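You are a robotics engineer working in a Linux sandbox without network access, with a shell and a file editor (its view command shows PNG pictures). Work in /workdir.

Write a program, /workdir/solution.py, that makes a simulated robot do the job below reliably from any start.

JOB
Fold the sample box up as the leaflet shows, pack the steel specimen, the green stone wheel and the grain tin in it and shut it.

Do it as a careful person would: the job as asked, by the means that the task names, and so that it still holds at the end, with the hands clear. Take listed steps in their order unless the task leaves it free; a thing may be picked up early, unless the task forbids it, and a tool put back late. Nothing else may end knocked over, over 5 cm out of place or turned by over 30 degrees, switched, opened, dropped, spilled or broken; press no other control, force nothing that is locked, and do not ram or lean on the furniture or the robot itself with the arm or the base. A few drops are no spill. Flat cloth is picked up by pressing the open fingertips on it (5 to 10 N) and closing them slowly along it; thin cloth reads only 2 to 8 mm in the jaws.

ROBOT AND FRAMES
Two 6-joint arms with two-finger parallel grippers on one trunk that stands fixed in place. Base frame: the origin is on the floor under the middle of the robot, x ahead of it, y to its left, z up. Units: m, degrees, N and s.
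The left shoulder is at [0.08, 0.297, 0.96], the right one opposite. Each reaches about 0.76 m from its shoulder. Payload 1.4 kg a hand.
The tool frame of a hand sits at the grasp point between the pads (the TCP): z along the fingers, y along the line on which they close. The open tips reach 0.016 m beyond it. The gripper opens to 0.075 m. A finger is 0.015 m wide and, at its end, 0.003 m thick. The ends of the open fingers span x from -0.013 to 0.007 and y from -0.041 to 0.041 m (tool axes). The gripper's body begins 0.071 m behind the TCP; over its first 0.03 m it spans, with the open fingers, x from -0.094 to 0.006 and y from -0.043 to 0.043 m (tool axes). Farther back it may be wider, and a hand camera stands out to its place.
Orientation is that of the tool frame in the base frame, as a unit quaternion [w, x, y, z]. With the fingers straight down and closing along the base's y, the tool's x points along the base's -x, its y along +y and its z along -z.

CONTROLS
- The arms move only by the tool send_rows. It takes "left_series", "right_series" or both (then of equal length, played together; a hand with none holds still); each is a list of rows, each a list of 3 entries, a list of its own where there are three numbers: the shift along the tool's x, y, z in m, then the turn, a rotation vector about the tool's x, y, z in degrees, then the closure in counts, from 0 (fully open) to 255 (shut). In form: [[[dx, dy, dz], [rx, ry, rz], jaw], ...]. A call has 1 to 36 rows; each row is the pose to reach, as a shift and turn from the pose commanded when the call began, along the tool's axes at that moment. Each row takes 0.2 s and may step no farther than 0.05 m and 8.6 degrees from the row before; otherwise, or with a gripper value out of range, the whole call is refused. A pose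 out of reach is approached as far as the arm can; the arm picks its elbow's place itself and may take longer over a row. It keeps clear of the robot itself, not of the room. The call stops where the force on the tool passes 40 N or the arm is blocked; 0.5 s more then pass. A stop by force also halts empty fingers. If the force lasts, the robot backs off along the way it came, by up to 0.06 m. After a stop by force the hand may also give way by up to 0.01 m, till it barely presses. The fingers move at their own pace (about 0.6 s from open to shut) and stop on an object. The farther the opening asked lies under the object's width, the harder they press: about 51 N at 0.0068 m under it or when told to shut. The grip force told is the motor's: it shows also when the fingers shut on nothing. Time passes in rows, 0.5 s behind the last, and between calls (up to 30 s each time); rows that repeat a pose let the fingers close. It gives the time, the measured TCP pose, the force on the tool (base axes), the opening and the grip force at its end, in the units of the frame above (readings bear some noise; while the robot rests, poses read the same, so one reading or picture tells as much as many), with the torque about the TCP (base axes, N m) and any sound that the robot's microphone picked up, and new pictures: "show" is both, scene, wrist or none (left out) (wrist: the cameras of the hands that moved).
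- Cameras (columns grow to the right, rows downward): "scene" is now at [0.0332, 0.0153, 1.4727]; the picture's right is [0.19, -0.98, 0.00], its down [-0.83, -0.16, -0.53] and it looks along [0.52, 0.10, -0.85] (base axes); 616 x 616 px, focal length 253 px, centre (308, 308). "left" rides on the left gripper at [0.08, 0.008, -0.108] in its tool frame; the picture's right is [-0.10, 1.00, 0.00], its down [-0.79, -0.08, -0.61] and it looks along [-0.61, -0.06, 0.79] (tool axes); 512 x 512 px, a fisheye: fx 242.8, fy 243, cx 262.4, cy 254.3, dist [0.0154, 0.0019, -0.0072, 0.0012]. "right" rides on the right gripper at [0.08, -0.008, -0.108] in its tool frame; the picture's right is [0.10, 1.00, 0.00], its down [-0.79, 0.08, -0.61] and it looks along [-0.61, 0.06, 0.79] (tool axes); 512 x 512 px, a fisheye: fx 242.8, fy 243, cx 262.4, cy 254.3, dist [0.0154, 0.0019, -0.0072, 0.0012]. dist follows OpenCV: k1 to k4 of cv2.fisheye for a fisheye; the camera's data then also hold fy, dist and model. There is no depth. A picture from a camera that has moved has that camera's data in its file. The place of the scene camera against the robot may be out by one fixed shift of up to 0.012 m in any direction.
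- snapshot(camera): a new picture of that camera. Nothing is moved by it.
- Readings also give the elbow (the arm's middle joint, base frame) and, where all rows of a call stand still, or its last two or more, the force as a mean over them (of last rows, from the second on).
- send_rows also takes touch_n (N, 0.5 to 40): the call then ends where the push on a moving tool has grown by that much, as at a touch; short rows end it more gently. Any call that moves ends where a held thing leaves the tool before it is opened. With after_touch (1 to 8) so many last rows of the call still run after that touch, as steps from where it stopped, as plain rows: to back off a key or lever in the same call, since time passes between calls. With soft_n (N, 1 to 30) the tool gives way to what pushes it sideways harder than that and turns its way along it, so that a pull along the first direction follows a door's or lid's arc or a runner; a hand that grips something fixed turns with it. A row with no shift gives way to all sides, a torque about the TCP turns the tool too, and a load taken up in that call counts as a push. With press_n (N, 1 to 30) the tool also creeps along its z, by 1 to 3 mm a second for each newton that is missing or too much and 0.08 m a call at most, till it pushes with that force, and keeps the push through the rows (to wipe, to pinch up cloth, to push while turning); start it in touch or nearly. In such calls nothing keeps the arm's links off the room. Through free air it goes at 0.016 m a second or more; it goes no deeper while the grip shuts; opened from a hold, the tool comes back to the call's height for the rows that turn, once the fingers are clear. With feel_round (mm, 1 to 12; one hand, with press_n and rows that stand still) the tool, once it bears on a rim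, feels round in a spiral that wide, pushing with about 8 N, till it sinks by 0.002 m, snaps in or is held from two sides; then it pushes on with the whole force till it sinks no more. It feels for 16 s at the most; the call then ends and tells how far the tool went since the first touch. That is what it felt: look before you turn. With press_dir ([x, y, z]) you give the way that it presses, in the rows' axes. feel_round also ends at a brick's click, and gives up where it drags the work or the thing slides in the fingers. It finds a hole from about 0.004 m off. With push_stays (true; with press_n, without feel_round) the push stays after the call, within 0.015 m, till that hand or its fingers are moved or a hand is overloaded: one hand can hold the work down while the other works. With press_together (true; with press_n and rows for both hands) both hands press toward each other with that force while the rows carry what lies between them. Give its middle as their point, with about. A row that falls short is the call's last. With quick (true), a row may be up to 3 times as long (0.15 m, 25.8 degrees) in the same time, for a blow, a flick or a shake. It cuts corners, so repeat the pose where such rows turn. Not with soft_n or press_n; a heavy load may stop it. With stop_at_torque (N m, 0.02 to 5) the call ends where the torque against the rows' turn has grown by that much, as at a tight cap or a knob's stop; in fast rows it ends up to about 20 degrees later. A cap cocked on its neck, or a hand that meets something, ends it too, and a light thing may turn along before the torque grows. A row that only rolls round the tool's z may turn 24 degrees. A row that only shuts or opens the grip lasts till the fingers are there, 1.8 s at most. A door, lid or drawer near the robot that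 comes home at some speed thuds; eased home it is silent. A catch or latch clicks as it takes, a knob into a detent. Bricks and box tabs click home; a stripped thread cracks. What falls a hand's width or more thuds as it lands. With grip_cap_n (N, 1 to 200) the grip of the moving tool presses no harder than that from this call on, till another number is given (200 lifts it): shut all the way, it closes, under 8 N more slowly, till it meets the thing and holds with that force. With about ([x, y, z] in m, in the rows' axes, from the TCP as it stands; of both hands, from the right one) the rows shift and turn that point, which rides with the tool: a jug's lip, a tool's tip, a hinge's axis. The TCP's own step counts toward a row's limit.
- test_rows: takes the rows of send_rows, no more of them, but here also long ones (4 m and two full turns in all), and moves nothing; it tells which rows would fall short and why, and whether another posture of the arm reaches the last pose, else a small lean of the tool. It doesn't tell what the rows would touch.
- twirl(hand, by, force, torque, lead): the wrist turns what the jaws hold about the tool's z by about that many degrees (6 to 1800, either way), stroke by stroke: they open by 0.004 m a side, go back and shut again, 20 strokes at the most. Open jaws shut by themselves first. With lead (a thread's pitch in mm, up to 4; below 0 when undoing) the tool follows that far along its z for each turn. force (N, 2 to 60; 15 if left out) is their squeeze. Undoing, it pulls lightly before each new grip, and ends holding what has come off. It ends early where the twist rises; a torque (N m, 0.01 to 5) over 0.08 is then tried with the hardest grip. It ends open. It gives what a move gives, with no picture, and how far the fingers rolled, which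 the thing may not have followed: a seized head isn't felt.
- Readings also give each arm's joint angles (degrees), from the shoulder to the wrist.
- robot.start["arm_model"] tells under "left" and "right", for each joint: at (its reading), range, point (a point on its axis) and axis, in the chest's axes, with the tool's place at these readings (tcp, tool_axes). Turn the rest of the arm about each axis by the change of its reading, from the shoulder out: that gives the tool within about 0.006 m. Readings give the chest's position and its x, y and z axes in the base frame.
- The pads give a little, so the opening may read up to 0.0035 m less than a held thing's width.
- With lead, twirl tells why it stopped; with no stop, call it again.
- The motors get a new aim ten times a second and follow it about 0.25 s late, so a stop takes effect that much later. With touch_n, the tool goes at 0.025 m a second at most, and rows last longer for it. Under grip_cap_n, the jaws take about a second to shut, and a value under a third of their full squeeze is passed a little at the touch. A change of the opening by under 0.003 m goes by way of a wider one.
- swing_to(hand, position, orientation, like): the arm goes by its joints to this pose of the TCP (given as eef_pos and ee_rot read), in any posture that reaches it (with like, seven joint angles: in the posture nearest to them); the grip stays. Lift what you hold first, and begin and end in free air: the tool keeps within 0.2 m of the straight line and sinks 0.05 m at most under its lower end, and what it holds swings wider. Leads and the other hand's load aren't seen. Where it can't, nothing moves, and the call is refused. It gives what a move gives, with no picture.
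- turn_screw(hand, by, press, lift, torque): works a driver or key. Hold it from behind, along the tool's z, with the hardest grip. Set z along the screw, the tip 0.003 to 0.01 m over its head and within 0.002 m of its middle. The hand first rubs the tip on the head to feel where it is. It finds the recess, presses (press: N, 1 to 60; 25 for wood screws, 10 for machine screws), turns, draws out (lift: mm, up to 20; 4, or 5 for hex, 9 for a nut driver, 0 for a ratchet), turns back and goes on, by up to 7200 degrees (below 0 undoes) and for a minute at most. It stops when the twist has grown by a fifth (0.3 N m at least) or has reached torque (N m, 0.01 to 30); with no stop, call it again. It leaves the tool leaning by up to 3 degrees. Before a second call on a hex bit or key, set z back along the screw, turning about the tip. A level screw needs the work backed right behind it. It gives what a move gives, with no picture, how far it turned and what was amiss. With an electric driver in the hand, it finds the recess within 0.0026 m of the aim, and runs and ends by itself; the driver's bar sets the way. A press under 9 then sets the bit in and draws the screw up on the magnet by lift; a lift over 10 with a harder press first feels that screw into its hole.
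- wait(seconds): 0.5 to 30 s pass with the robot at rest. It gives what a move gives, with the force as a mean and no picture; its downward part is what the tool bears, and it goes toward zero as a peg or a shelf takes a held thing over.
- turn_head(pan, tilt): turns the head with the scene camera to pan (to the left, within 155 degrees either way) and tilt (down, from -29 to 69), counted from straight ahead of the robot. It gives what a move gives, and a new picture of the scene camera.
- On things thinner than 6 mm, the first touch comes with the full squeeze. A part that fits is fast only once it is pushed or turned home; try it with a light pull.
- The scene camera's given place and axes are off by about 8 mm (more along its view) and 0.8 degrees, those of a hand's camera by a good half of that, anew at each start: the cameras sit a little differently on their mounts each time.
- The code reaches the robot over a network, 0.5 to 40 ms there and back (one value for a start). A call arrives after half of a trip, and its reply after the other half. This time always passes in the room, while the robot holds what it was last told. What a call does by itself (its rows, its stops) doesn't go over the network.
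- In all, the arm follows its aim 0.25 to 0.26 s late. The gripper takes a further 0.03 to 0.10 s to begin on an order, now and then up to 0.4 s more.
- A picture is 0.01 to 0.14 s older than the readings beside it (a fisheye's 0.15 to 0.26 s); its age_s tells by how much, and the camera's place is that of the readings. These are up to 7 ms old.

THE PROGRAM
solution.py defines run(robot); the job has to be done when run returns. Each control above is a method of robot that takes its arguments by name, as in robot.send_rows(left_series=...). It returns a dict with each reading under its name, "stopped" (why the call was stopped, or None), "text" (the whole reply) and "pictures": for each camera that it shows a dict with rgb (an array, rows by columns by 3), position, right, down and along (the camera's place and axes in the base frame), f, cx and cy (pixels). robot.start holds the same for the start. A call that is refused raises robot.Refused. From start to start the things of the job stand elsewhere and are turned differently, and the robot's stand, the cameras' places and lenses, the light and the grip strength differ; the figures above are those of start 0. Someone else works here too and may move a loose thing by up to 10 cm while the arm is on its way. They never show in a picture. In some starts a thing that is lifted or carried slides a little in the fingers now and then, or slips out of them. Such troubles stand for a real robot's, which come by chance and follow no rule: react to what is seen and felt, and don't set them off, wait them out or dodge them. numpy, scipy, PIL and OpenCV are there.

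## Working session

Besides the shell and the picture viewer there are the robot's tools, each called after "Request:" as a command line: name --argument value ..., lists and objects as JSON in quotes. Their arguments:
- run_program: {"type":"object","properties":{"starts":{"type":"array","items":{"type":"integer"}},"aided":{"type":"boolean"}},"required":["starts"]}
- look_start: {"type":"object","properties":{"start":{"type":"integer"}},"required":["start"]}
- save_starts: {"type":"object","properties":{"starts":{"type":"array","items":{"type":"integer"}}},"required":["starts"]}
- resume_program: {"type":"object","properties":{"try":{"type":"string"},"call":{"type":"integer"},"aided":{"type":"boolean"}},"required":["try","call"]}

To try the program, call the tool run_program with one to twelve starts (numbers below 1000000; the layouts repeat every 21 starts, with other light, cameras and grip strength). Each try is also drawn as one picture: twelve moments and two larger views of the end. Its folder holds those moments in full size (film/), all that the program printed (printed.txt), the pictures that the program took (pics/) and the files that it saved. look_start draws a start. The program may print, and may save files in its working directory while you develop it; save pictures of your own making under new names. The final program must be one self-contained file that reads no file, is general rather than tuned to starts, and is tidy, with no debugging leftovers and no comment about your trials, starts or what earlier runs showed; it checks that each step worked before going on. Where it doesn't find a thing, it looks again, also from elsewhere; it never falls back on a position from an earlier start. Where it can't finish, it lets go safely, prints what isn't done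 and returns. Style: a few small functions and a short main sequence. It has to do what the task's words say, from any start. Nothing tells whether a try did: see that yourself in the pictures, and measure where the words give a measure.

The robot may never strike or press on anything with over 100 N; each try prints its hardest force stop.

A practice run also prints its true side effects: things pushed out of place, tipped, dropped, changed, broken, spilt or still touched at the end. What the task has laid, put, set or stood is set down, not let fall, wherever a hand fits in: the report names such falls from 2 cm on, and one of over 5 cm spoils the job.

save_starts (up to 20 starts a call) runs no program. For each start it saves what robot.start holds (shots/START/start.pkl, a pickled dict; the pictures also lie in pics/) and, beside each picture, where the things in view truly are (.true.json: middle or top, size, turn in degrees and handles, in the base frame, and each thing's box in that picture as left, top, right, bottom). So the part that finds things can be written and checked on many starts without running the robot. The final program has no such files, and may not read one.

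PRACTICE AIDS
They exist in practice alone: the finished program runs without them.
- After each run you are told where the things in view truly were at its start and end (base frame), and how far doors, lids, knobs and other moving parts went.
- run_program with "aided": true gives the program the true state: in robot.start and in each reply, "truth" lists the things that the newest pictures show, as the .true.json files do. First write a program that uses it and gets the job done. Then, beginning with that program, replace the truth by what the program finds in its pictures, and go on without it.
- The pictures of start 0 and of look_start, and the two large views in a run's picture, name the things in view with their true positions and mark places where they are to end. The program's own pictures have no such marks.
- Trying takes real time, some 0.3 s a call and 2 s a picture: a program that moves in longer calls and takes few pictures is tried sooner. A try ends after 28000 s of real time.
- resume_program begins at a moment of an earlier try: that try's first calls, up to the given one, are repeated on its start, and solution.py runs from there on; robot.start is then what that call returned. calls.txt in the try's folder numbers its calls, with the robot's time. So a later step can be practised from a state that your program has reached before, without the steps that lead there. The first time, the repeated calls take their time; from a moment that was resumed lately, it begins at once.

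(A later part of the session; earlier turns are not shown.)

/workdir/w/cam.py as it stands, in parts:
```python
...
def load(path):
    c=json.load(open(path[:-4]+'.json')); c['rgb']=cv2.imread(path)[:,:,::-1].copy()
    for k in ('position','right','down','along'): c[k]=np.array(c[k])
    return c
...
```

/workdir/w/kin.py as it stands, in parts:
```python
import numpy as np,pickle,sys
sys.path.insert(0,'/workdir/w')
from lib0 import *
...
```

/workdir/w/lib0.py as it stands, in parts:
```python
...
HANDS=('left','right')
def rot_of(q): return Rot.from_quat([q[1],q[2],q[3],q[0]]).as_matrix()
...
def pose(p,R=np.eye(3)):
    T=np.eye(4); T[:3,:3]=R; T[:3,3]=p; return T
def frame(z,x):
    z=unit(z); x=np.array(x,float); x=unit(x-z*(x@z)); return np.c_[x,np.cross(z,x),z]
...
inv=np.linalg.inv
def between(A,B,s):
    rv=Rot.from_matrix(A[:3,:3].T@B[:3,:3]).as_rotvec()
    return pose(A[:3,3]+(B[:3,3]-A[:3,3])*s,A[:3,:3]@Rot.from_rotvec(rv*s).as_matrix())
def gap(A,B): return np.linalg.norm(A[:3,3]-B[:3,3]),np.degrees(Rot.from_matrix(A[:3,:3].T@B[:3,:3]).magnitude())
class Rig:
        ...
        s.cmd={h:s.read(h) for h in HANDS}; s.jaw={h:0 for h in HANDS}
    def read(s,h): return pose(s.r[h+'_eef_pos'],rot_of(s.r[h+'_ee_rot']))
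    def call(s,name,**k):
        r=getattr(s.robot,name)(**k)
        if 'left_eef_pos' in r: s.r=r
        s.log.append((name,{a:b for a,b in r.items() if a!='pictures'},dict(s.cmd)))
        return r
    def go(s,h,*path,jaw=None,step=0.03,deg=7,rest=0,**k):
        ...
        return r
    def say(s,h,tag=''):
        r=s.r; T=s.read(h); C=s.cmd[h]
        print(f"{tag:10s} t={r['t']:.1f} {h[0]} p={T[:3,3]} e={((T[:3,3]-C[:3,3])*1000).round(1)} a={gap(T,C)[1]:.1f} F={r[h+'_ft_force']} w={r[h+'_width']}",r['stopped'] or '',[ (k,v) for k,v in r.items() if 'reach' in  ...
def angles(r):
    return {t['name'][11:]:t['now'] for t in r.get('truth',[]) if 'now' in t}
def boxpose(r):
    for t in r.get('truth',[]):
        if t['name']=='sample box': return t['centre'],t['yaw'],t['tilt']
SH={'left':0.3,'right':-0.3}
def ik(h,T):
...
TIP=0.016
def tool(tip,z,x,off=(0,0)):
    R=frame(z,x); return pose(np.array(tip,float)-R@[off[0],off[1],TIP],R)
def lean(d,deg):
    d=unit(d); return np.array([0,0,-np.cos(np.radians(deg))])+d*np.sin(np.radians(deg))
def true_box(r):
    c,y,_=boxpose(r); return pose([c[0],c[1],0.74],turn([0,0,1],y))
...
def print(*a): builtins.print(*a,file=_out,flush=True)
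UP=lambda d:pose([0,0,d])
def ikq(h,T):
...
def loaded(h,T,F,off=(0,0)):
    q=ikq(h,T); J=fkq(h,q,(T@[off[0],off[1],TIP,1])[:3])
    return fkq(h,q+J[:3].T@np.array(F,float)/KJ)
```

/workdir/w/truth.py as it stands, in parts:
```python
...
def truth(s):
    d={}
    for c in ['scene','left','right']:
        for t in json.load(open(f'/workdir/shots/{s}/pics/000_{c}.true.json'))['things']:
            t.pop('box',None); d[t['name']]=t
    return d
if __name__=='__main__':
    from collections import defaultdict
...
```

```bash
cd /workdir; cat runs/011*/out.txt | cut -c1-300
```

```text
down     [-19.7 226.8   1.8] [-19.5 301.8  -1.4] F [0.5, 0.1, 8.8] 0.1 [0.1, -0.0, -0.0] ([0.43, 0.06, 0.742], -4.0) 
shut     [-19.1 232.3   1.9] [-19.3 292.4  -0.5] F [-1.6, -0.6, 7.5] 3.1 [1.5, 0.0, -0.0] ([0.43, 0.061, 0.742], -4.0) 
roll4    [-18.5 233.8   2.1] [-18.5 278.3   5.8] F [-0.6, 0.8, 6.4] 0.1 [0.3, 0.0, -0.0] ([0.43, 0.063, 0.742], -4.0) 
roll10   [-18.4 233.5   2.1] [-18.4 261.9   7.5] F [1.9, 0.8, 6.6] 0.0 [0.3, 0.0, -0.0] ([0.43, 0.065, 0.742], -4.0) 
roll16   [-18.5 233.6   1.4] [-18.5 233.6   1.4] F [-0.7, 1.5, 5.0] 44.2 [0.3, 0.0, -0.0] ([0.43, 0.069, 0.742], -4.0) 
open     [-19.3 223.7   2.5] [-19.2 294.5  26.3] F [0.0, 2.3, 3.7] 0.0 [0.3, 0.0, -0.0] ([0.429, 0.045, 0.742], -4.0) 
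up       [-22.5 241.1  56.2] [-22.4 314.5  69.7] F [-0.3, 0.1, -0.2] 0.0 [0.3, 0.0, -0.0] ([0.429, 0.044, 0.742], -4.0) 
hold     [-19.4  96.3   2.3] [-19.4  96.3   2.3] F [0.1, 0.8, 9.4] 43.6 [] ([0.429, 0.044, 0.741], -4.0) 
under    [-17.8 224.4  39.5] [-17.3 289.6   3. ] F [1.9, 2.3, 2.4] 0.2 [0.3, 0.0, 0.0] ([0.429, 0.044, 0.741], -4.0) 
arc      [-21.2 205.9  64. ] [-22.2 269.   24.3] F [0.8, -0.3, -0.4] 0.0 [0.1, 0.0, 0.0] ([0.429, 0.044, 0.741], -4.0) 
back     [-19.7 239.   51.6] [-19.8 303.5  14.1] F [0.2, -0.5, 0.1] 0.1 [0.1, 0.0, 0.0] ([0.429, 0.044, 0.741], -4.0) 
in       [-22.2 197.8  62.3] [-23.  261.5  23.4] F [0.5, 0.8, 0.0] 0.1 [0.1, 0.0, 0.0] ([0.429, 0.044, 0.741], -4.0) 
      [0.33, 0.36, -0.35]
back     [-19.2 228.1  59.6] [-19.2 292.5  21.8] F [-1.2, -1.0, 0.2] 0.1 [0.1, 0.0, 0.0] ([0.429, 0.044, 0.741], -4.0) 
in       [-21.7 181.9  62.5] [-22.3 245.7  23.8] F [0.2, -0.2, -0.8] 0.1 [0.1, 0.0, 0.0] ([0.429, 0.044, 0.741], -4.0) 
      [0.8, 0.49, -0.02]
back     [-20.5 228.6  59. ] [-20.4 293.2  21.7] F [-0.8, -0.8, 0.1] 0.1 [0.1, 0.0, 0.0] ([0.429, 0.044, 0.741], -4.0) 
in       [-22.4 172.7  62.3] [-23.1 236.4  23.6] F [0.1, -0.1, -0.3] 0.0 [0.1, 0.0, 0.0] ([0.429, 0.044, 0.741], -4.0) 
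      [0.21, 0.49, -0.33]
back     [-20.7 228.2  58.4] [-20.7 292.6  20.6] F [-0.3, -0.1, -0.3] 0.1 [0.1, 0.0, 0.0] ([0.429, 0.044, 0.741], -4.0) 
in       [-22.2 164.8  61.7] [-22.7 228.5  22.8] F [-0.3, -0.5, 0.5] 0.1 [0.1, 0.0, 0.0] ([0.429, 0.044, 0.741], -4.0) 
      [0.68, 0.53, -0.18]
back     [-19.8 228.5  58.4] [-19.7 292.9  20.8] F [-1.1, -0.6, -0.1] 0.1 [0.1, 0.0, 0.0] ([0.429, 0.044, 0.741], -4.0) 
in       [-22.  157.   57.6] [-22.4 220.7  18.9] F [0.7, -0.6, 0.2] 0.1 [0.1, 0.0, 0.0] ([0.429, 0.044, 0.741], -4.0) 
      [0.99, 0.32, -0.37]
back     [-20.6 228.3  58.7] [-20.6 292.8  21.2] F [0.3, -1.7, -0.5] 0.1 [0.1, 0.0, 0.0] ([0.429, 0.044, 0.741], -4.0) 
in       [-22.1 148.8  58.6] [-22.5 212.6  19.9] F [-0.1, -0.3, 0.4] 0.0 [0.1, 0.0, 0.0] ([0.429, 0.044, 0.741], -4.0) 
      [0.87, 0.47, -0.3]
back     [-19.8 228.9  59.2] [-19.9 293.4  21.7] F [-1.8, -0.6, 0.5] 0.0 [0.1, 0.0, 0.0] ([0.429, 0.044, 0.741], -4.0) 
wait     [-19.7 229.   59.3] [-19.7 293.5  21.8] F [0.0, 0.0, 0.5] 0.1 [0.1, 0.0, 0.0] ([0.429, 0.044, 0.741], -4.0) 
wait     [-19.6 229.1  59.3] [-19.6 293.6  21.8] F [-0.6, -0.6, -0.8] 0.0 [0.1, 0.0, 0.0] ([0.429, 0.044, 0.741], -4.0) 
```

```bash
cd /workdir; python3 - <<'E'
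s=open('w/lib0.py').read()
s=s.replace("    def say(s,h","""    def both(s,paths,step=0.03,deg=7,rest=0,**k):
        P={h:[] for h in paths}; A=dict(s.cmd)
        for i in range(len(next(iter(paths.values())))):
            n=max(int(max(gap(A[h],paths[h][i])[0]/step,gap(A[h],paths[h][i])[1]/deg)-1e-6)+1 for h in paths)
            for h in paths: P[h]+=[between(A[h],paths[h][i],(j+1)/n) for j in range(n)]; A[h]=paths[h][i]
        rows={}
        for h in paths:
            I=inv(s.cmd[h]); rows[h+'_series']=[[(I@T)[:3,3].tolist(),Rot.from_matrix((I@T)[:3,:3]).as_rotvec(degrees=True).tolist(),s.jaw[h]] for T in P[h]+[A[h]]*rest]; s.cmd[h]=A[h]
        r=s.call('send_rows',**rows,**k)
        short=[v for a,v in r.items() if 'out of reach' in a]
        if r['stopped'] or short: print('!!',r['stopped'],short); raise RuntimeError(short)
        return r
    def say(s,h""")
open('w/lib0.py','w').write(s)
E
cat > w/e5.py <<'E'
def run(robot):
    g=Rig(robot); B=true_box(g.r); RB=B[:3,:3]
    def st(h,tag,off,*names):
        a=angles(g.r); Bn=true_box(g.r); f=lambda T:(((inv(Bn)@T)@[off[0],off[1],TIP,1])[:3]*1000).round(1)
        print(f'{tag:8s}',f(g.read(h)),'F',g.r[h+'_ft_force'],[a.get(n) for n in names],boxpose(g.r)[:2],g.r['stopped'] or '')
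    H=B@tool([-0.02,0.125,0.003],lean([0,1,0],30),[-1,0,0])
    g.go('right',UP(0.1)@H,UP(0.02)@H,jaw=255)
    HL=lambda f:loaded('right',H,RB@[0,f,-11])
    g.go('right',H,HL(0),step=0.02,show='scene'); st('right','hold',(0,0))
    h='left'; N=('lid flap','lid','back wall')
    R=frame(lean([0,-1,0],25),[-1,0,0]); s=np.sign(-R[1,1]); off=(0,-s*0.0375)
    def W(x,z,fx=0,fz=0): return loaded(h,true_box(g.r)@tool([-0.02,x,z],R[:,2],R[:,0],off=off),RB@[0,-fx,fz],off)
    g.go(h,UP(0.1)@W(0.305,0),jaw=0)
    for push,lift in ((8,0.005),(8,0.008)):
        g.go(h,W(0.305,0.02),W(0.302,0.001,0,-2),W(0.29,0.001,2,-1.5),step=0.01)
        g.both({h:[W(0.289,0.001,push,-1)],'right':[HL(push-2)]},step=0.015); st(h,'push',off,*N)
        g.go(h,W(0.289,lift,push,3),step=0.05); st(h,'lift',off,*N)
        g.both({h:[W(0.30,lift,0,1)],'right':[HL(0)]},step=0.05); st(h,'off',off,*N)
        if angles(g.r)['lid flap']>5: break
    g.go(h,W(0.302,0.001,0,-2),W(0.285,0.001,2,-1),step=0.01); st(h,'under',off,*N)
    y0=0.2524
    g.go(h,*[W(y0+0.035*np.cos(a),0.035*np.sin(a)-0.003,2,2) for a in np.radians([10,20,30,40])],step=0.01); st(h,'arc',off,*N)
    g.go(h,W(0.305,0.012),step=0.02); st(h,'back',off,*N)
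    if angles(g.r)['lid flap']<10: return
    for y in (y0+0.016,y0,y0-0.010,y0-0.018,y0-0.026,y0-0.034):
        g.go(h,W(y,0.024 if y>y0-0.02 else 0.02,1.5,0),step=0.01,rest=3); st(h,'in',off,*N); print('     ',g.r.get('left_mean force'))
        g.go(h,W(0.295,0.02),step=0.02); st(h,'back',off,*N)
    for k in range(2):
        g.call('wait',seconds=3); st(h,'wait',off,*N)
    g.call('snapshot',camera=h)
    pickle.dump(g.log,open('log.pkl','wb'))
E
cat w/lib0.py w/e5.py > solution.py
```

```text
(no output)
```

Request:
run_program --starts '[12]' --aided true

```text
start 12: the program crashed; ended at 3 s after 1 calls; force stops 0; side effects: none; picture: runs/012_start12/film.png
truly, at the start (base frame, m): sample box middle [0.43, 0.06, 0.741], turned -4.0 degrees; steel specimen middle [0.324, -0.35, 0.75], turned -97.0 degrees; sample box inside top [0.43, 0.062, 0.743], turned -4.0 degrees; green stone wheel middle [0.525, -0.265, 0.749], turned 171.0 degrees; grain tin middle [0.44, 0.485, 0.749], turned 126.0 degrees; sample box left front ear middle [0.317, -0.029, 0.741], turned to -0.0 degrees (shut 90.0, open 0.0); sample box inner wall middle [0.418, -0.089, 0.741], turned to 0.0 degrees (shut 90.0, open 0.0); sample box wall top middle [0.42, -0.063, 0.741], turned to -0.0 degrees (shut 90.0, open 0.0); sample box front wall middle [0.422, -0.035, 0.741], turned to -0.0 degrees (shut 90.0, open 0.0); sample box left side middle [0.324, 0.068, 0.741], turned to -0.0 degrees (shut 90.0, open 0.0); sample box right front ear middle [0.528, -0.045, 0.741], turned to -0.0 degrees (shut 90.0, open 0.0); sample box left lid wing middle [0.349, 0.256, 0.741], turned to 0.0 degrees (shut 90.0, open 0.0); sample box lid flap middle [0.45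, 0.332, 0.741], turned to 0.0 degrees (shut 90.0, open 0.0); sample box left back ear middle [0.331, 0.163, 0.741], turned to 0.0 degrees (shut 90.0, open 0.0); sample box right side middle [0.535, 0.052, 0.741], turned to -0.0 degrees (shut 90.0, open 0.0); sample box lid middle [0.443, 0.246, 0.741], turned to 0.0 degrees (shut 90.0, open 0.0)
truly, at the end (base frame, m): sample box middle [0.43, 0.06, 0.741], turned -4.0 degrees; steel specimen middle [0.324, -0.35, 0.75], turned -97.0 degrees; sample box inside top [0.43, 0.062, 0.743], turned -4.0 degrees; green stone wheel middle [0.525, -0.265, 0.749], turned 171.0 degrees; grain tin middle [0.44, 0.485, 0.749], turned 126.0 degrees; sample box back wall middle [0.437, 0.156, 0.741], turned to -0.0 degrees (shut 90.0, open 0.0); sample box lid middle [0.443, 0.246, 0.741], turned to 0.0 degrees (shut 90.0, open 0.0); sample box left back ear middle [0.331, 0.163, 0.741], turned to 0.0 degrees (shut 90.0, open 0.0); sample box left lid wing middle [0.349, 0.256, 0.741], turned to 0.0 degrees (shut 90.0, open 0.0); sample box right back ear middle [0.542, 0.147, 0.741], turned to 0.0 degrees (shut 90.0, open 0.0); sample box right lid wing middle [0.538, 0.242, 0.741], turned to 0.0 degrees (shut 90.0, open 0.0); sample box left side middle [0.324, 0.068, 0.741], turned to -0.0 degrees (shut 90.0, open 0.0); sample box lid flap middle [0.45, 0.332, 0.741], turned to 0.0 degrees (shut 90.0, open 0.0); sample box right side middle [0.535, 0.052, 0.741], turned to -0.0 degrees (shut 90.0, open 0.0); sample box front wall middle [0.422, -0.035, 0.741], turned to -0.0 degrees (shut 90.0, open 0.0); sample box left front ear middle [0.317, -0.029, 0.741], turned to -0.0 degrees (shut 90.0, open 0.0)
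truly, parts that move: sample box left front ear turns from 90 (shut) to 0 (open) degrees: -0 at the start, -0 to -0 on the way, -0 at the end; sample box inner wall turns from 90 (shut) to 0 (open) degrees: 0 at the start, 0 to 0 on the way, 0 at the end; sample box wall top turns from 90 (shut) to 0 (open) degrees: -0 at the start, -0 to -0 on the way, -0 at the end; sample box front wall turns from 90 (shut) to 0 (open) degrees: -0 at the start, -0 to -0 on the way, -0 at the end; sample box left side turns from 90 (shut) to 0 (open) degrees: -0 at the start, -0 to -0 on the way, -0 at the end; sample box right front ear turns from 90 (shut) to 0 (open) degrees: -0 at the start, -0 to -0 on the way, -0 at the end; sample box left lid wing turns from 90 (shut) to 0 (open) degrees: 0 at the start, 0 to 0 on the way, 0 at the end; sample box lid flap turns from 90 (shut) to 0 (open) degrees: 0 at the start, 0 to 0 on the way, 0 at the end
Traceback (most recent call last):
  File "solution.py", line 122, in run
    g.go('right',UP(0.1)@H,UP(0.02)@H,jaw=255)
    ~~~~^^^^^^^^^^^^^^^^^^^^^^^^^^^^^^^^^^^^^^
  File "solution.py", line 44, in go
    if short: raise RuntimeError(short)
              ^^^^^^^^^^^^^^^^^^^^^^^^^
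RuntimeError: ["row 12 (row 12: the arm can't take that pose from this posture; short by 0.005 m and 0.0 degrees)"]
```

```bash
cd /workdir; cat runs/012*/out.txt | cut -c1-300
```

```text
!! None ["row 12 (row 12: the arm can't take that pose from this posture; short by 0.005 m and 0.0 degrees)"]
```

```bash
cd /workdir; cat > w/mock.py <<'E'
"""offline dry run: perfect arms, reach and clearance checks"""
import sys,pickle,runpy,os,builtins
sys.path.insert(0,'/workdir/w')
from lib0 import *
from truth import truth
print=builtins.print
def balls(h,T,w=0.075):
    q=ikq(h,T); F=[]; A=pose([0.06,SH[h],0.96])
    for off,ax,a in zip(([0,0,0],[0.02,0,0],[0,0,0.264],[0.245,0,0.06],[0.074,0,0],[0,0,0]),([0,0,1],[0,1,0],[0,1,0],[0,1,0],[0,0,1],[1,0,0]),q-[0,0,np.pi/2,0,0,0]):
        A=A@pose(off,Rot.from_rotvec(np.array(ax)*a).as_matrix()); F.append(A)
    S=[]
    def add(A,p,r): S.append(np.r_[(A@[*p,1])[:3],r])
    for s in np.linspace(0.1,0.264,5): add(F[1],[0,0,s],0.045)
    for s in np.linspace(0.03,0.245,8): add(F[2],[s,0,0.06],0.036)
    for y in (-0.02,0.02): add(F[3],[0,y,0],0.036)
    add(F[3],[0.03,0,0.05],0.03)
    for z in (0.045,0.075): add(F[3],[0.074,0,z],0.036)
    for z in (-0.185,-0.155,-0.125): add(T,[-0.044,0,z],0.033)
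    for x in (-0.078,-0.044,-0.01):
        for y in (-0.028,0,0.028): add(T,[x,y,-0.086],0.021)
    for s in (-1,1):
        add(T,[0,s*(w/2+0.002),0.01],0.006); add(T,[-0.005,s*(w/2+0.004),-0.008],0.011); add(T,[-0.01,s*(w/2+0.007),-0.03],0.015)
        add(T,[-0.008,s*(w/2+0.01),-0.058],0.016); add(T,[-0.04,s*(w/2+0.006),-0.055],0.018)
    for s in (0.3,0.55,0.8): add(T,np.array([-0.02,0,-0.16])*(1-s)+s*np.array([0.088,0,-0.118]),0.009)
    add(T,[0.088,0,-0.118],0.022)
    return np.array(S)
def clearance(TL,TR,wl=0.075,wr=0.075):
    a,b=balls('left',TL,wl),balls('right',TR,wr)
    d=np.linalg.norm(a[:,None,:3]-b[None,:,:3],axis=2)-a[:,None,3]-b[None,:,3]
    i,j=np.unravel_index(d.argmin(),d.shape); return d.min(),i,j
class Mock:
    class Refused(Exception): pass
    def __init__(s,n):
        s.start=pickle.load(open(f'/workdir/shots/{n}/start.pkl','rb')); s.start['truth']=list(truth(n).values())
        for t in s.start['truth']:
            if 'now' in t: t['now']=20
        s.T={h:pose(s.start[h+'_eef_pos'],rot_of(s.start[h+'_ee_rot'])) for h in HANDS}; s.w={h:0.075 for h in HANDS}; s.t=0; s.n=0
    def reply(s):
        r=dict(s.start); r['t']=s.t; s.n+=1
        for h in HANDS:
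            q=Rot.from_matrix(s.T[h][:3,:3]).as_quat(); r[h+'_eef_pos']=list(s.T[h][:3,3]); r[h+'_ee_rot']=[q[3],*q[:3]]; r[h+'_width']=s.w[h]
        return r
    def send_rows(s,left_series=None,right_series=None,**k):
        S={h:x for h,x in (('left',left_series),('right',right_series)) if x}; T0=dict(s.T); worst={h:(999,) for h in S}; cl=(9,)
        n=len(next(iter(S.values()))); assert n<=36
        for i in range(n):
            for h in S:
                p,rv,j=S[h][i]; T=T0[h]@pose(p,Rot.from_rotvec(rv,degrees=True).as_matrix()); d,a=gap(T,s.T[h]); assert d<=0.05 and a<=8.6 or k.get('quick'),(d,a)
                s.T[h]=T; s.w[h]=0.075*(1-j/255); m=ik(h,T)[:2]
                if m[0]<worst[h][0]: worst[h]=(m[0],i,m[1])
            c=clearance(s.T['left'],s.T['right'],s.w['left'],s.w['right'])
            if c[0]<cl[0]: cl=(*c,i)
        s.t+=0.2*n+0.5
        for h in S:
            if worst[h][0]<8: print('call',s.n+1,h,'margin',worst[h])
        if cl[0]<0.015: print('call',s.n+1,'clearance',np.round(cl,3))
        return s.reply()
    def wait(s,seconds): s.t+=seconds; return s.reply()
    def snapshot(s,camera): return s.reply()
if __name__=='__main__':
    os.chdir('/tmp'); m=Mock(int(sys.argv[1])); runpy.run_path('/workdir/solution.py')['run'](m); print('mock time',m.t,'calls',m.n)
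E
python3 w/mock.py 12; sed -i 's/H=B@tool(\[-0.02,0.125,0.003\],lean(\[0,1,0\],30),\[-1,0,0\])/H=B@tool([-0.02,0.06,0.003],lean([0.5,1,0],30),[-1,-0.5,0])/' w/e5.py;  cat w/lib0.py w/e5.py > solution.py; python3 w/mock.py 12; grep -n "H=B" solution.py
```

```text
call 1 right margin (np.float64(-18.356517424014772), 11, array([44.7, 77.9, 13.8, 64.9, 19.3, 52.7]))
call 2 right margin (np.float64(5.307356650989593), 0, array([44.7, 79.1, 34.1, 43.4, 19.3, 52.7]))
call 3 left margin (np.float64(6.624516496321547), 0, array([31. ,  7.4, 92.3, 81.4, -1.8, 31.3]))
call 5 right margin (np.float64(6.901828403787302), 2, array([46.1, 83. , 35.7, 41.9, 16.6, 52.7]))
call 7 right margin (np.float64(7.581824165006754), 0, array([45.4, 83.1, 36.3, 44.8, 15.3, 52. ]))
mock time 45.6 calls 25
call 3 left margin (np.float64(6.624516496321547), 0, array([31. ,  7.4, 92.3, 81.4, -1.8, 31.3]))
mock time 45.2 calls 25
121:    H=B@tool([-0.02,0.06,0.003],lean([0.5,1,0],30),[-1,-0.5,0])
```

Request:
run_program --starts '[12]' --aided true

```text
start 12: the program ran to its end; ended at 22 s after 14 calls; force stops 0; side effects: sample box is still touched; picture: runs/013_start12/film.png
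truly, at the start (base frame, m): sample box middle [0.43, 0.06, 0.741], turned -4.0 degrees; steel specimen middle [0.324, -0.35, 0.75], turned -97.0 degrees; sample box inside top [0.43, 0.062, 0.743], turned -4.0 degrees; green stone wheel middle [0.525, -0.265, 0.749], turned 171.0 degrees; grain tin middle [0.44, 0.485, 0.749], turned 126.0 degrees; sample box left front ear middle [0.317, -0.029, 0.741], turned to -0.0 degrees (shut 90.0, open 0.0); sample box inner wall middle [0.418, -0.089, 0.741], turned to 0.0 degrees (shut 90.0, open 0.0); sample box wall top middle [0.42, -0.063, 0.741], turned to -0.0 degrees (shut 90.0, open 0.0); sample box front wall middle [0.422, -0.035, 0.741], turned to -0.0 degrees (shut 90.0, open 0.0); sample box left side middle [0.324, 0.068, 0.741], turned to -0.0 degrees (shut 90.0, open 0.0); sample box right front ear middle [0.528, -0.045, 0.741], turned to -0.0 degrees (shut 90.0, open 0.0); sample box left lid wing middle [0.349, 0.256, 0.741], turned to 0.0 degrees (shut 90.0, open 0.0); sample box lid flap middle [0.45, 0.332, 0.741], turned to 0.0 degrees (shut 90.0, open 0.0); sample box left back ear middle [0.331, 0.163, 0.741], turned to 0.0 degrees (shut 90.0, open 0.0); sample box right side middle [0.535, 0.052, 0.741], turned to -0.0 degrees (shut 90.0, open 0.0); sample box lid middle [0.443, 0.246, 0.741], turned to 0.0 degrees (shut 90.0, open 0.0)
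truly, at the end (base frame, m): sample box middle [0.43, 0.063, 0.741], turned -4.0 degrees; steel specimen middle [0.324, -0.35, 0.75], turned -97.0 degrees; sample box inside top [0.43, 0.064, 0.743], turned -4.0 degrees; green stone wheel middle [0.525, -0.265, 0.749], turned 171.0 degrees; grain tin middle [0.44, 0.485, 0.749], turned 126.0 degrees; sample box lid flap middle [0.45, 0.334, 0.742], turned to 0.4 degrees (shut 90.0, open 0.0); sample box back wall middle [0.437, 0.158, 0.741], turned to 0.1 degrees (shut 90.0, open 0.0); sample box left back ear middle [0.331, 0.165, 0.742], turned to 0.1 degrees (shut 90.0, open 0.0); sample box left side middle [0.324, 0.07, 0.742], turned to 0.1 degrees (shut 90.0, open 0.0); sample box lid middle [0.443, 0.248, 0.742], turned to 0.0 degrees (shut 90.0, open 0.0); sample box left lid wing middle [0.349, 0.258, 0.742], turned to 0.0 degrees (shut 90.0, open 0.0); sample box right back ear middle [0.542, 0.15, 0.742], turned to 0.1 degrees (shut 90.0, open 0.0); sample box right side middle [0.535, 0.055, 0.742], turned to 0.1 degrees (shut 90.0, open 0.0); sample box front wall middle [0.423, -0.033, 0.742], turned to 0.0 degrees (shut 90.0, open 0.0); sample box right lid wing middle [0.538, 0.244, 0.742], turned to 0.0 degrees (shut 90.0, open 0.0); sample box left front ear middle [0.317, -0.027, 0.742], turned to -0.0 degrees (shut 90.0, open 0.0)
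truly, parts that move: sample box left front ear turns from 90 (shut) to 0 (open) degrees: -0 at the start, -0 to -0 on the way, -0 at the end; sample box inner wall turns from 90 (shut) to 0 (open) degrees: 0 at the start, 0 to 0 on the way, 0 at the end; sample box wall top turns from 90 (shut) to 0 (open) degrees: -0 at the start, -0 to -0 on the way, -0 at the end; sample box front wall turns from 90 (shut) to 0 (open) degrees: -0 at the start, -0 to 0.1 on the way, 0 at the end; sample box left side turns from 90 (shut) to 0 (open) degrees: -0 at the start, -0 to 0.1 on the way, 0.1 at the end; sample box right front ear turns from 90 (shut) to 0 (open) degrees: -0 at the start, -0 to -0 on the way, -0 at the end; sample box left lid wing turns from 90 (shut) to 0 (open) degrees: 0 at the start, 0 to 0 on the way, 0 at the end; sample box lid flap turns from 90 (shut) to 0 (open) degrees: 0 at the start, 0 to 0.8 on the way, 0.4 at the end
```

```bash
cd /workdir; cat runs/013*/out.txt | cut -c1-300
```

```text
hold     [-19.6  55.9   3.6] F [0.2, -0.5, 11.7] [] ([0.43, 0.06, 0.741], -4.0) 
push     [-18.6 287.5   2.1] F [-1.0, 7.2, 0.1] [-0.0, -0.1, 0.1] ([0.43, 0.06, 0.741], -4.0) 
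lift     [-18.8 287.5   7.2] F [0.7, 8.3, -0.9] [-0.0, 0.7, 0.5] ([0.43, 0.06, 0.741], -4.0) 
off      [-18.5 298.2   7.2] F [-0.9, -0.1, 0.7] [0.0, -0.0, 0.1] ([0.43, 0.06, 0.741], -4.0) 
push     [-18.3 287.6   2.4] F [-0.6, 7.6, 0.5] [-0.0, -0.1, 0.1] ([0.43, 0.06, 0.741], -4.0) 
lift     [-19.  287.4  10.8] F [1.2, 7.9, -0.6] [0.1, 1.5, 0.7] ([0.43, 0.06, 0.741], -4.0) 
off      [-21.3 294.8  12.5] F [-1.2, -1.2, 0.3] [0.8, -0.1, 0.1] ([0.43, 0.063, 0.741], -4.0) 
under    [-17.9 289.    2.2] F [1.7, 3.6, 0.3] [0.4, -0.1, 0.1] ([0.43, 0.063, 0.741], -4.0) 
arc      [-18.1 287.5  19.7] F [1.1, 4.4, -0.7] [0.4, 2.8, 2.2] ([0.43, 0.063, 0.741], -4.0) 
back     [-19.3 303.9  13.7] F [0.4, -0.4, 0.4] [0.4, 0.0, 0.1] ([0.43, 0.063, 0.741], -4.0) 
```

```bash
cd /workdir; python3 - <<'E'
s=open('w/e5.py').read()
a=s.index("    H=B@tool"); b=s.index("    h='left'")
s=s[:a]+"""    H=B@tool([-0.02,0.16,0.003],lean([0.6,1,0],48),[-1,-0.3,0])
    g.go('right',UP(0.08)@H,UP(0.02)@H,jaw=255)
    HL=lambda f:loaded('right',H,RB@[0,f,-12])
    g.go('right',H,loaded('right',H,[0,0,-6]),step=0.02,show='scene'); g.go('right',HL(0),step=0.02); st('right','hold',(0,0))
"""+s[b:]
a=s.index("    for push,lift"); b=s.index("    g.go(h,W(0.302,0.001,0,-2),W(0.285")
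s=s[:a]+"""    y0=0.2524; L=0.0385
    def E(th,n,t):
        c,s=np.cos(np.radians(th)),np.sin(np.radians(th)); return W(y0+L*c,0.001+L*s,n*c+t*s,-n*s+t*c)
    for push in (10,13):
        g.go(h,W(0.305,0.02),W(0.302,0.001,0,-2),W(0.29,0.001,2,-1.5),step=0.01)
        g.both({h:[E(0,push,-1)],'right':[HL(push-3)]},step=0.02); st(h,'push',off,*N)
        g.both({h:[E(12,push,3.5),E(27,push,4),E(42,push,4),E(45,4,3),E(45,-3,1)],'right':[HL(push-3)]*3+[HL(3),HL(0)]},step=0.049,deg=8.5); st(h,'lift',off,*N)
        g.go(h,W(0.31,0.03),step=0.02); st(h,'off',off,*N)
        if angles(g.r)['lid flap']>5: break
"""+s[b:]
s=s.replace("lean([0,-1,0],25)","lean([0,-1,0],15)")
open('w/e5.py','w').write(s)
E
cat w/lib0.py w/e5.py > solution.py; python3 w/mock.py 12
```

```text
call 4 left margin (np.float64(7.426480475467386), 0, array([30.4,  6.7, 93.2, 80.6, -0.8, 30.7]))
mock time 48.1 calls 26
```

```bash
cd /workdir; ls; ls w runs; cat w/lib0.py; cat w/e5.py
```

```text
pics
runs
shots
solution.py
start0
w
runs:
002_start12
003_start12
004_start12
005_start12
006_start12
007_start12
008_start12
009_start12
010_start12
011_start12
012_start12
013_start12

w:
a.png
all.png
cam.py
e1.py
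e2.py
e3.py
e4.py
e5.py
e6.py
kin.py
leaf.png
lib0.py
mock.py
mont.py
truth.py
import numpy as np, cv2, pickle, time
from scipy.spatial.transform import Rotation as Rot
np.set_printoptions(suppress=True,precision=4,linewidth=200)
HANDS=('left','right')
def rot_of(q): return Rot.from_quat([q[1],q[2],q[3],q[0]]).as_matrix()
def unit(v): v=np.array(v,float); return v/np.linalg.norm(v)
def pose(p,R=np.eye(3)):
    T=np.eye(4); T[:3,:3]=R; T[:3,3]=p; return T
def frame(z,x):
    z=unit(z); x=np.array(x,float); x=unit(x-z*(x@z)); return np.c_[x,np.cross(z,x),z]
def turn(axis,deg): return Rot.from_rotvec(unit(axis)*deg,degrees=True).as_matrix()
inv=np.linalg.inv
def between(A,B,s):
    rv=Rot.from_matrix(A[:3,:3].T@B[:3,:3]).as_rotvec()
    return pose(A[:3,3]+(B[:3,3]-A[:3,3])*s,A[:3,:3]@Rot.from_rotvec(rv*s).as_matrix())
def gap(A,B): return np.linalg.norm(A[:3,3]-B[:3,3]),np.degrees(Rot.from_matrix(A[:3,:3].T@B[:3,:3]).magnitude())
class Rig:
    def __init__(s,robot):
        s.robot=robot; s.r=robot.start; s.log=[]
        s.cmd={h:s.read(h) for h in HANDS}; s.jaw={h:0 for h in HANDS}
    def read(s,h): return pose(s.r[h+'_eef_pos'],rot_of(s.r[h+'_ee_rot']))
    def call(s,name,**k):
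        r=getattr(s.robot,name)(**k)
        if 'left_eef_pos' in r: s.r=r
        s.log.append((name,{a:b for a,b in r.items() if a!='pictures'},dict(s.cmd)))
        return r
    def go(s,h,*path,jaw=None,step=0.03,deg=7,rest=0,**k):
        if jaw is not None: s.jaw[h]=jaw
        P=[];A=s.cmd[h]
        for B in path:
            d,a=gap(A,B); n=int(max(d/step,a/deg)-1e-6)+1
            P+=[between(A,B,(i+1)/n) for i in range(n)]; A=B
        P+=[A]*rest
        while P:
            Q,P=P[:36],P[36:]; I=inv(s.cmd[h])
            rows=[[(I@T)[:3,3].tolist(),Rot.from_matrix((I@T)[:3,:3]).as_rotvec(degrees=True).tolist(),s.jaw[h]] for T in Q]
            s.cmd[h]=Q[-1]
            kk=dict(k)
            if P: kk.pop('show',None)
            r=s.call('send_rows',**{h+'_series':rows},**kk)
            short=[v for a,v in r.items() if 'out of reach' in a]
            if r['stopped'] or short:
                print('!!',r['stopped'],short); s.cmd[h]=s.read(h)
                if short: raise RuntimeError(short)
                break
        return r
    def both(s,paths,step=0.03,deg=7,rest=0,**k):
        P={h:[] for h in paths}; A=dict(s.cmd)
        for i in range(len(next(iter(paths.values())))):
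            n=max(int(max(gap(A[h],paths[h][i])[0]/step,gap(A[h],paths[h][i])[1]/deg)-1e-6)+1 for h in paths)
            for h in paths: P[h]+=[between(A[h],paths[h][i],(j+1)/n) for j in range(n)]; A[h]=paths[h][i]
        rows={}
        for h in paths:
            I=inv(s.cmd[h]); rows[h+'_series']=[[(I@T)[:3,3].tolist(),Rot.from_matrix((I@T)[:3,:3]).as_rotvec(degrees=True).tolist(),s.jaw[h]] for T in P[h]+[A[h]]*rest]; s.cmd[h]=A[h]
        r=s.call('send_rows',**rows,**k)
        short=[v for a,v in r.items() if 'out of reach' in a]
        if r['stopped'] or short: print('!!',r['stopped'],short); raise RuntimeError(short)
        return r
    def say(s,h,tag=''):
        r=s.r; T=s.read(h); C=s.cmd[h]
        print(f"{tag:10s} t={r['t']:.1f} {h[0]} p={T[:3,3]} e={((T[:3,3]-C[:3,3])*1000).round(1)} a={gap(T,C)[1]:.1f} F={r[h+'_ft_force']} w={r[h+'_width']}",r['stopped'] or '',[ (k,v) for k,v in r.items() if 'reach' in k or 'sound' in k])
def angles(r):
    return {t['name'][11:]:t['now'] for t in r.get('truth',[]) if 'now' in t}
def boxpose(r):
    for t in r.get('truth',[]):
        if t['name']=='sample box': return t['centre'],t['yaw'],t['tilt']
SH={'left':0.3,'right':-0.3}
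def ik(h,T):
    x,z=T[:3,0],T[:3,2]; W=T[:3,3]-0.1663*z-0.044*x-[0.06,SH[h],0.96]
    a=np.arctan2(W[1],W[0]); er=np.array([np.cos(a),np.sin(a),0]); et=np.array([-er[1],er[0],0]); ez=np.array([0,0,1.])
    psi=np.degrees(np.arcsin(np.clip(z@et,-1,1))); phi=np.arctan2(-z[2],z@er)
    r=W@er-0.074*np.cos(phi)-0.02; hgt=W[2]+0.074*np.sin(phi); d=np.hypot(r,hgt)
    L1,L2=0.264,0.2522
    c=(d*d-L1*L1-L2*L2)/(2*L1*L2); bend=np.degrees(np.arccos(np.clip(c,-1,1)))
    q2=np.degrees(np.arctan2(r,hgt)-np.arctan2(L2*np.sin(np.radians(bend)),L1+L2*np.cos(np.radians(bend))))
    q3=bend+13.76; q4=np.degrees(phi)+90-q2-q3
    xr=-np.sin(phi)*er-np.cos(phi)*ez; roll=np.degrees(np.arctan2(np.cross(xr,x)@z,xr@x))
    margin=min(88-abs(q4),88-abs(psi),118-abs(roll),(bend-15) if c<1 else -15-(d-L1-L2)*1000,175-q3)
    o=np.array([0.06,SH[h],0.96]); 
    pts=[o+0.02*er,o+(0.02+L1*np.sin(np.radians(q2)))*er+L1*np.cos(np.radians(q2))*ez,o+(r+0.02)*er+hgt*ez,o+W]
    return margin,np.array([np.degrees(a),q2,q3,q4,psi,roll]).round(1),pts
TIP=0.016
def tool(tip,z,x,off=(0,0)):
    R=frame(z,x); return pose(np.array(tip,float)-R@[off[0],off[1],TIP],R)
def lean(d,deg):
    d=unit(d); return np.array([0,0,-np.cos(np.radians(deg))])+d*np.sin(np.radians(deg))
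def true_box(r):
    c,y,_=boxpose(r); return pose([c[0],c[1],0.74],turn([0,0,1],y))
import builtins
_out=open('out.txt','w') if __name__!='lib0' else None
def print(*a): builtins.print(*a,file=_out,flush=True)
UP=lambda d:pose([0,0,d])
def ikq(h,T):
    x,z=T[:3,0],T[:3,2]; W=T[:3,3]-0.1663*z-0.044*x-[0.06,SH[h],0.96]
    a=np.arctan2(W[1],W[0]); er=np.array([np.cos(a),np.sin(a),0]); et=np.array([-er[1],er[0],0]); ez=np.array([0,0,1.])
    psi=np.arcsin(np.clip(z@et,-1,1)); phi=np.arctan2(-z[2],z@er)
    r=W@er-0.074*np.cos(phi)-0.02; hgt=W[2]+0.074*np.sin(phi); L1,L2=0.264,0.2522
    bend=np.arccos(np.clip((r*r+hgt*hgt-L1*L1-L2*L2)/(2*L1*L2),-1,1))
    q2=np.arctan2(r,hgt)-np.arctan2(L2*np.sin(bend),L1+L2*np.cos(bend)); q3=bend+np.radians(13.76)
    xr=-np.sin(phi)*er-np.cos(phi)*ez
    return np.array([a,q2,q3,phi+np.pi/2-q2-q3,psi,np.arctan2(np.cross(xr,x)@z,xr@x)])
def fkq(h,q,jac=None):
    T=pose([0.06,SH[h],0.96]); J=[]
    for off,ax,a in zip(([0,0,0],[0.02,0,0],[0,0,0.264],[0.245,0,0.06],[0.074,0,0],[0,0,0]),([0,0,1],[0,1,0],[0,1,0],[0,1,0],[0,0,1],[1,0,0]),q-[0,0,np.pi/2,0,0,0]):
        T=T@pose(off,Rot.from_rotvec(np.array(ax)*a).as_matrix())
        if jac is not None: w=T[:3,:3]@ax; J.append(np.r_[np.cross(w,jac-T[:3,3]),w])
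    if jac is not None: return np.array(J).T
    return T@pose([0.1663,0,-0.044],np.array([[0,0,1],[0,1,0],[-1,0,0.]]))
def readq(h,r):
    q=np.array(r[h+'_joint angles']); s=-1 if h=='left' else 1
    return np.radians([s*q[0],q[1],q[3],q[4],-s*(q[5]-90),s*q[6]])
KJ=np.array([80,80,80,10,10,10.])
def loaded(h,T,F,off=(0,0)):
    q=ikq(h,T); J=fkq(h,q,(T@[off[0],off[1],TIP,1])[:3])
    return fkq(h,q+J[:3].T@np.array(F,float)/KJ)
def run(robot):
    g=Rig(robot); B=true_box(g.r); RB=B[:3,:3]
    def st(h,tag,off,*names):
        a=angles(g.r); Bn=true_box(g.r); f=lambda T:(((inv(Bn)@T)@[off[0],off[1],TIP,1])[:3]*1000).round(1)
        print(f'{tag:8s}',f(g.read(h)),'F',g.r[h+'_ft_force'],[a.get(n) for n in names],boxpose(g.r)[:2],g.r['stopped'] or '')
    H=B@tool([-0.02,0.16,0.003],lean([0.6,1,0],48),[-1,-0.3,0])
    g.go('right',UP(0.08)@H,UP(0.02)@H,jaw=255)
    HL=lambda f:loaded('right',H,RB@[0,f,-12])
    g.go('right',H,loaded('right',H,[0,0,-6]),step=0.02,show='scene'); g.go('right',HL(0),step=0.02); st('right','hold',(0,0))
    h='left'; N=('lid flap','lid','back wall')
    R=frame(lean([0,-1,0],15),[-1,0,0]); s=np.sign(-R[1,1]); off=(0,-s*0.0375)
    def W(x,z,fx=0,fz=0): return loaded(h,true_box(g.r)@tool([-0.02,x,z],R[:,2],R[:,0],off=off),RB@[0,-fx,fz],off)
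    g.go(h,UP(0.1)@W(0.305,0),jaw=0)
    y0=0.2524; L=0.0385
    def E(th,n,t):
        c,s=np.cos(np.radians(th)),np.sin(np.radians(th)); return W(y0+L*c,0.001+L*s,n*c+t*s,-n*s+t*c)
    for push in (10,13):
        g.go(h,W(0.305,0.02),W(0.302,0.001,0,-2),W(0.29,0.001,2,-1.5),step=0.01)
        g.both({h:[E(0,push,-1)],'right':[HL(push-3)]},step=0.02); st(h,'push',off,*N)
        g.both({h:[E(12,push,3.5),E(27,push,4),E(42,push,4),E(45,4,3),E(45,-3,1)],'right':[HL(push-3)]*3+[HL(3),HL(0)]},step=0.049,deg=8.5); st(h,'lift',off,*N)
        g.go(h,W(0.31,0.03),step=0.02); st(h,'off',off,*N)
        if angles(g.r)['lid flap']>5: break
    g.go(h,W(0.302,0.001,0,-2),W(0.285,0.001,2,-1),step=0.01); st(h,'under',off,*N)
    y0=0.2524
    g.go(h,*[W(y0+0.035*np.cos(a),0.035*np.sin(a)-0.003,2,2) for a in np.radians([10,20,30,40])],step=0.01); st(h,'arc',off,*N)
    g.go(h,W(0.305,0.012),step=0.02); st(h,'back',off,*N)
    if angles(g.r)['lid flap']<10: return
    for y in (y0+0.016,y0,y0-0.010,y0-0.018,y0-0.026,y0-0.034):
        g.go(h,W(y,0.024 if y>y0-0.02 else 0.02,1.5,0),step=0.01,rest=3); st(h,'in',off,*N); print('     ',g.r.get('left_mean force'))
        g.go(h,W(0.295,0.02),step=0.02); st(h,'back',off,*N)
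    for k in range(2):
        g.call('wait',seconds=3); st(h,'wait',off,*N)
    g.call('snapshot',camera=h)
    pickle.dump(g.log,open('log.pkl','wb'))
```

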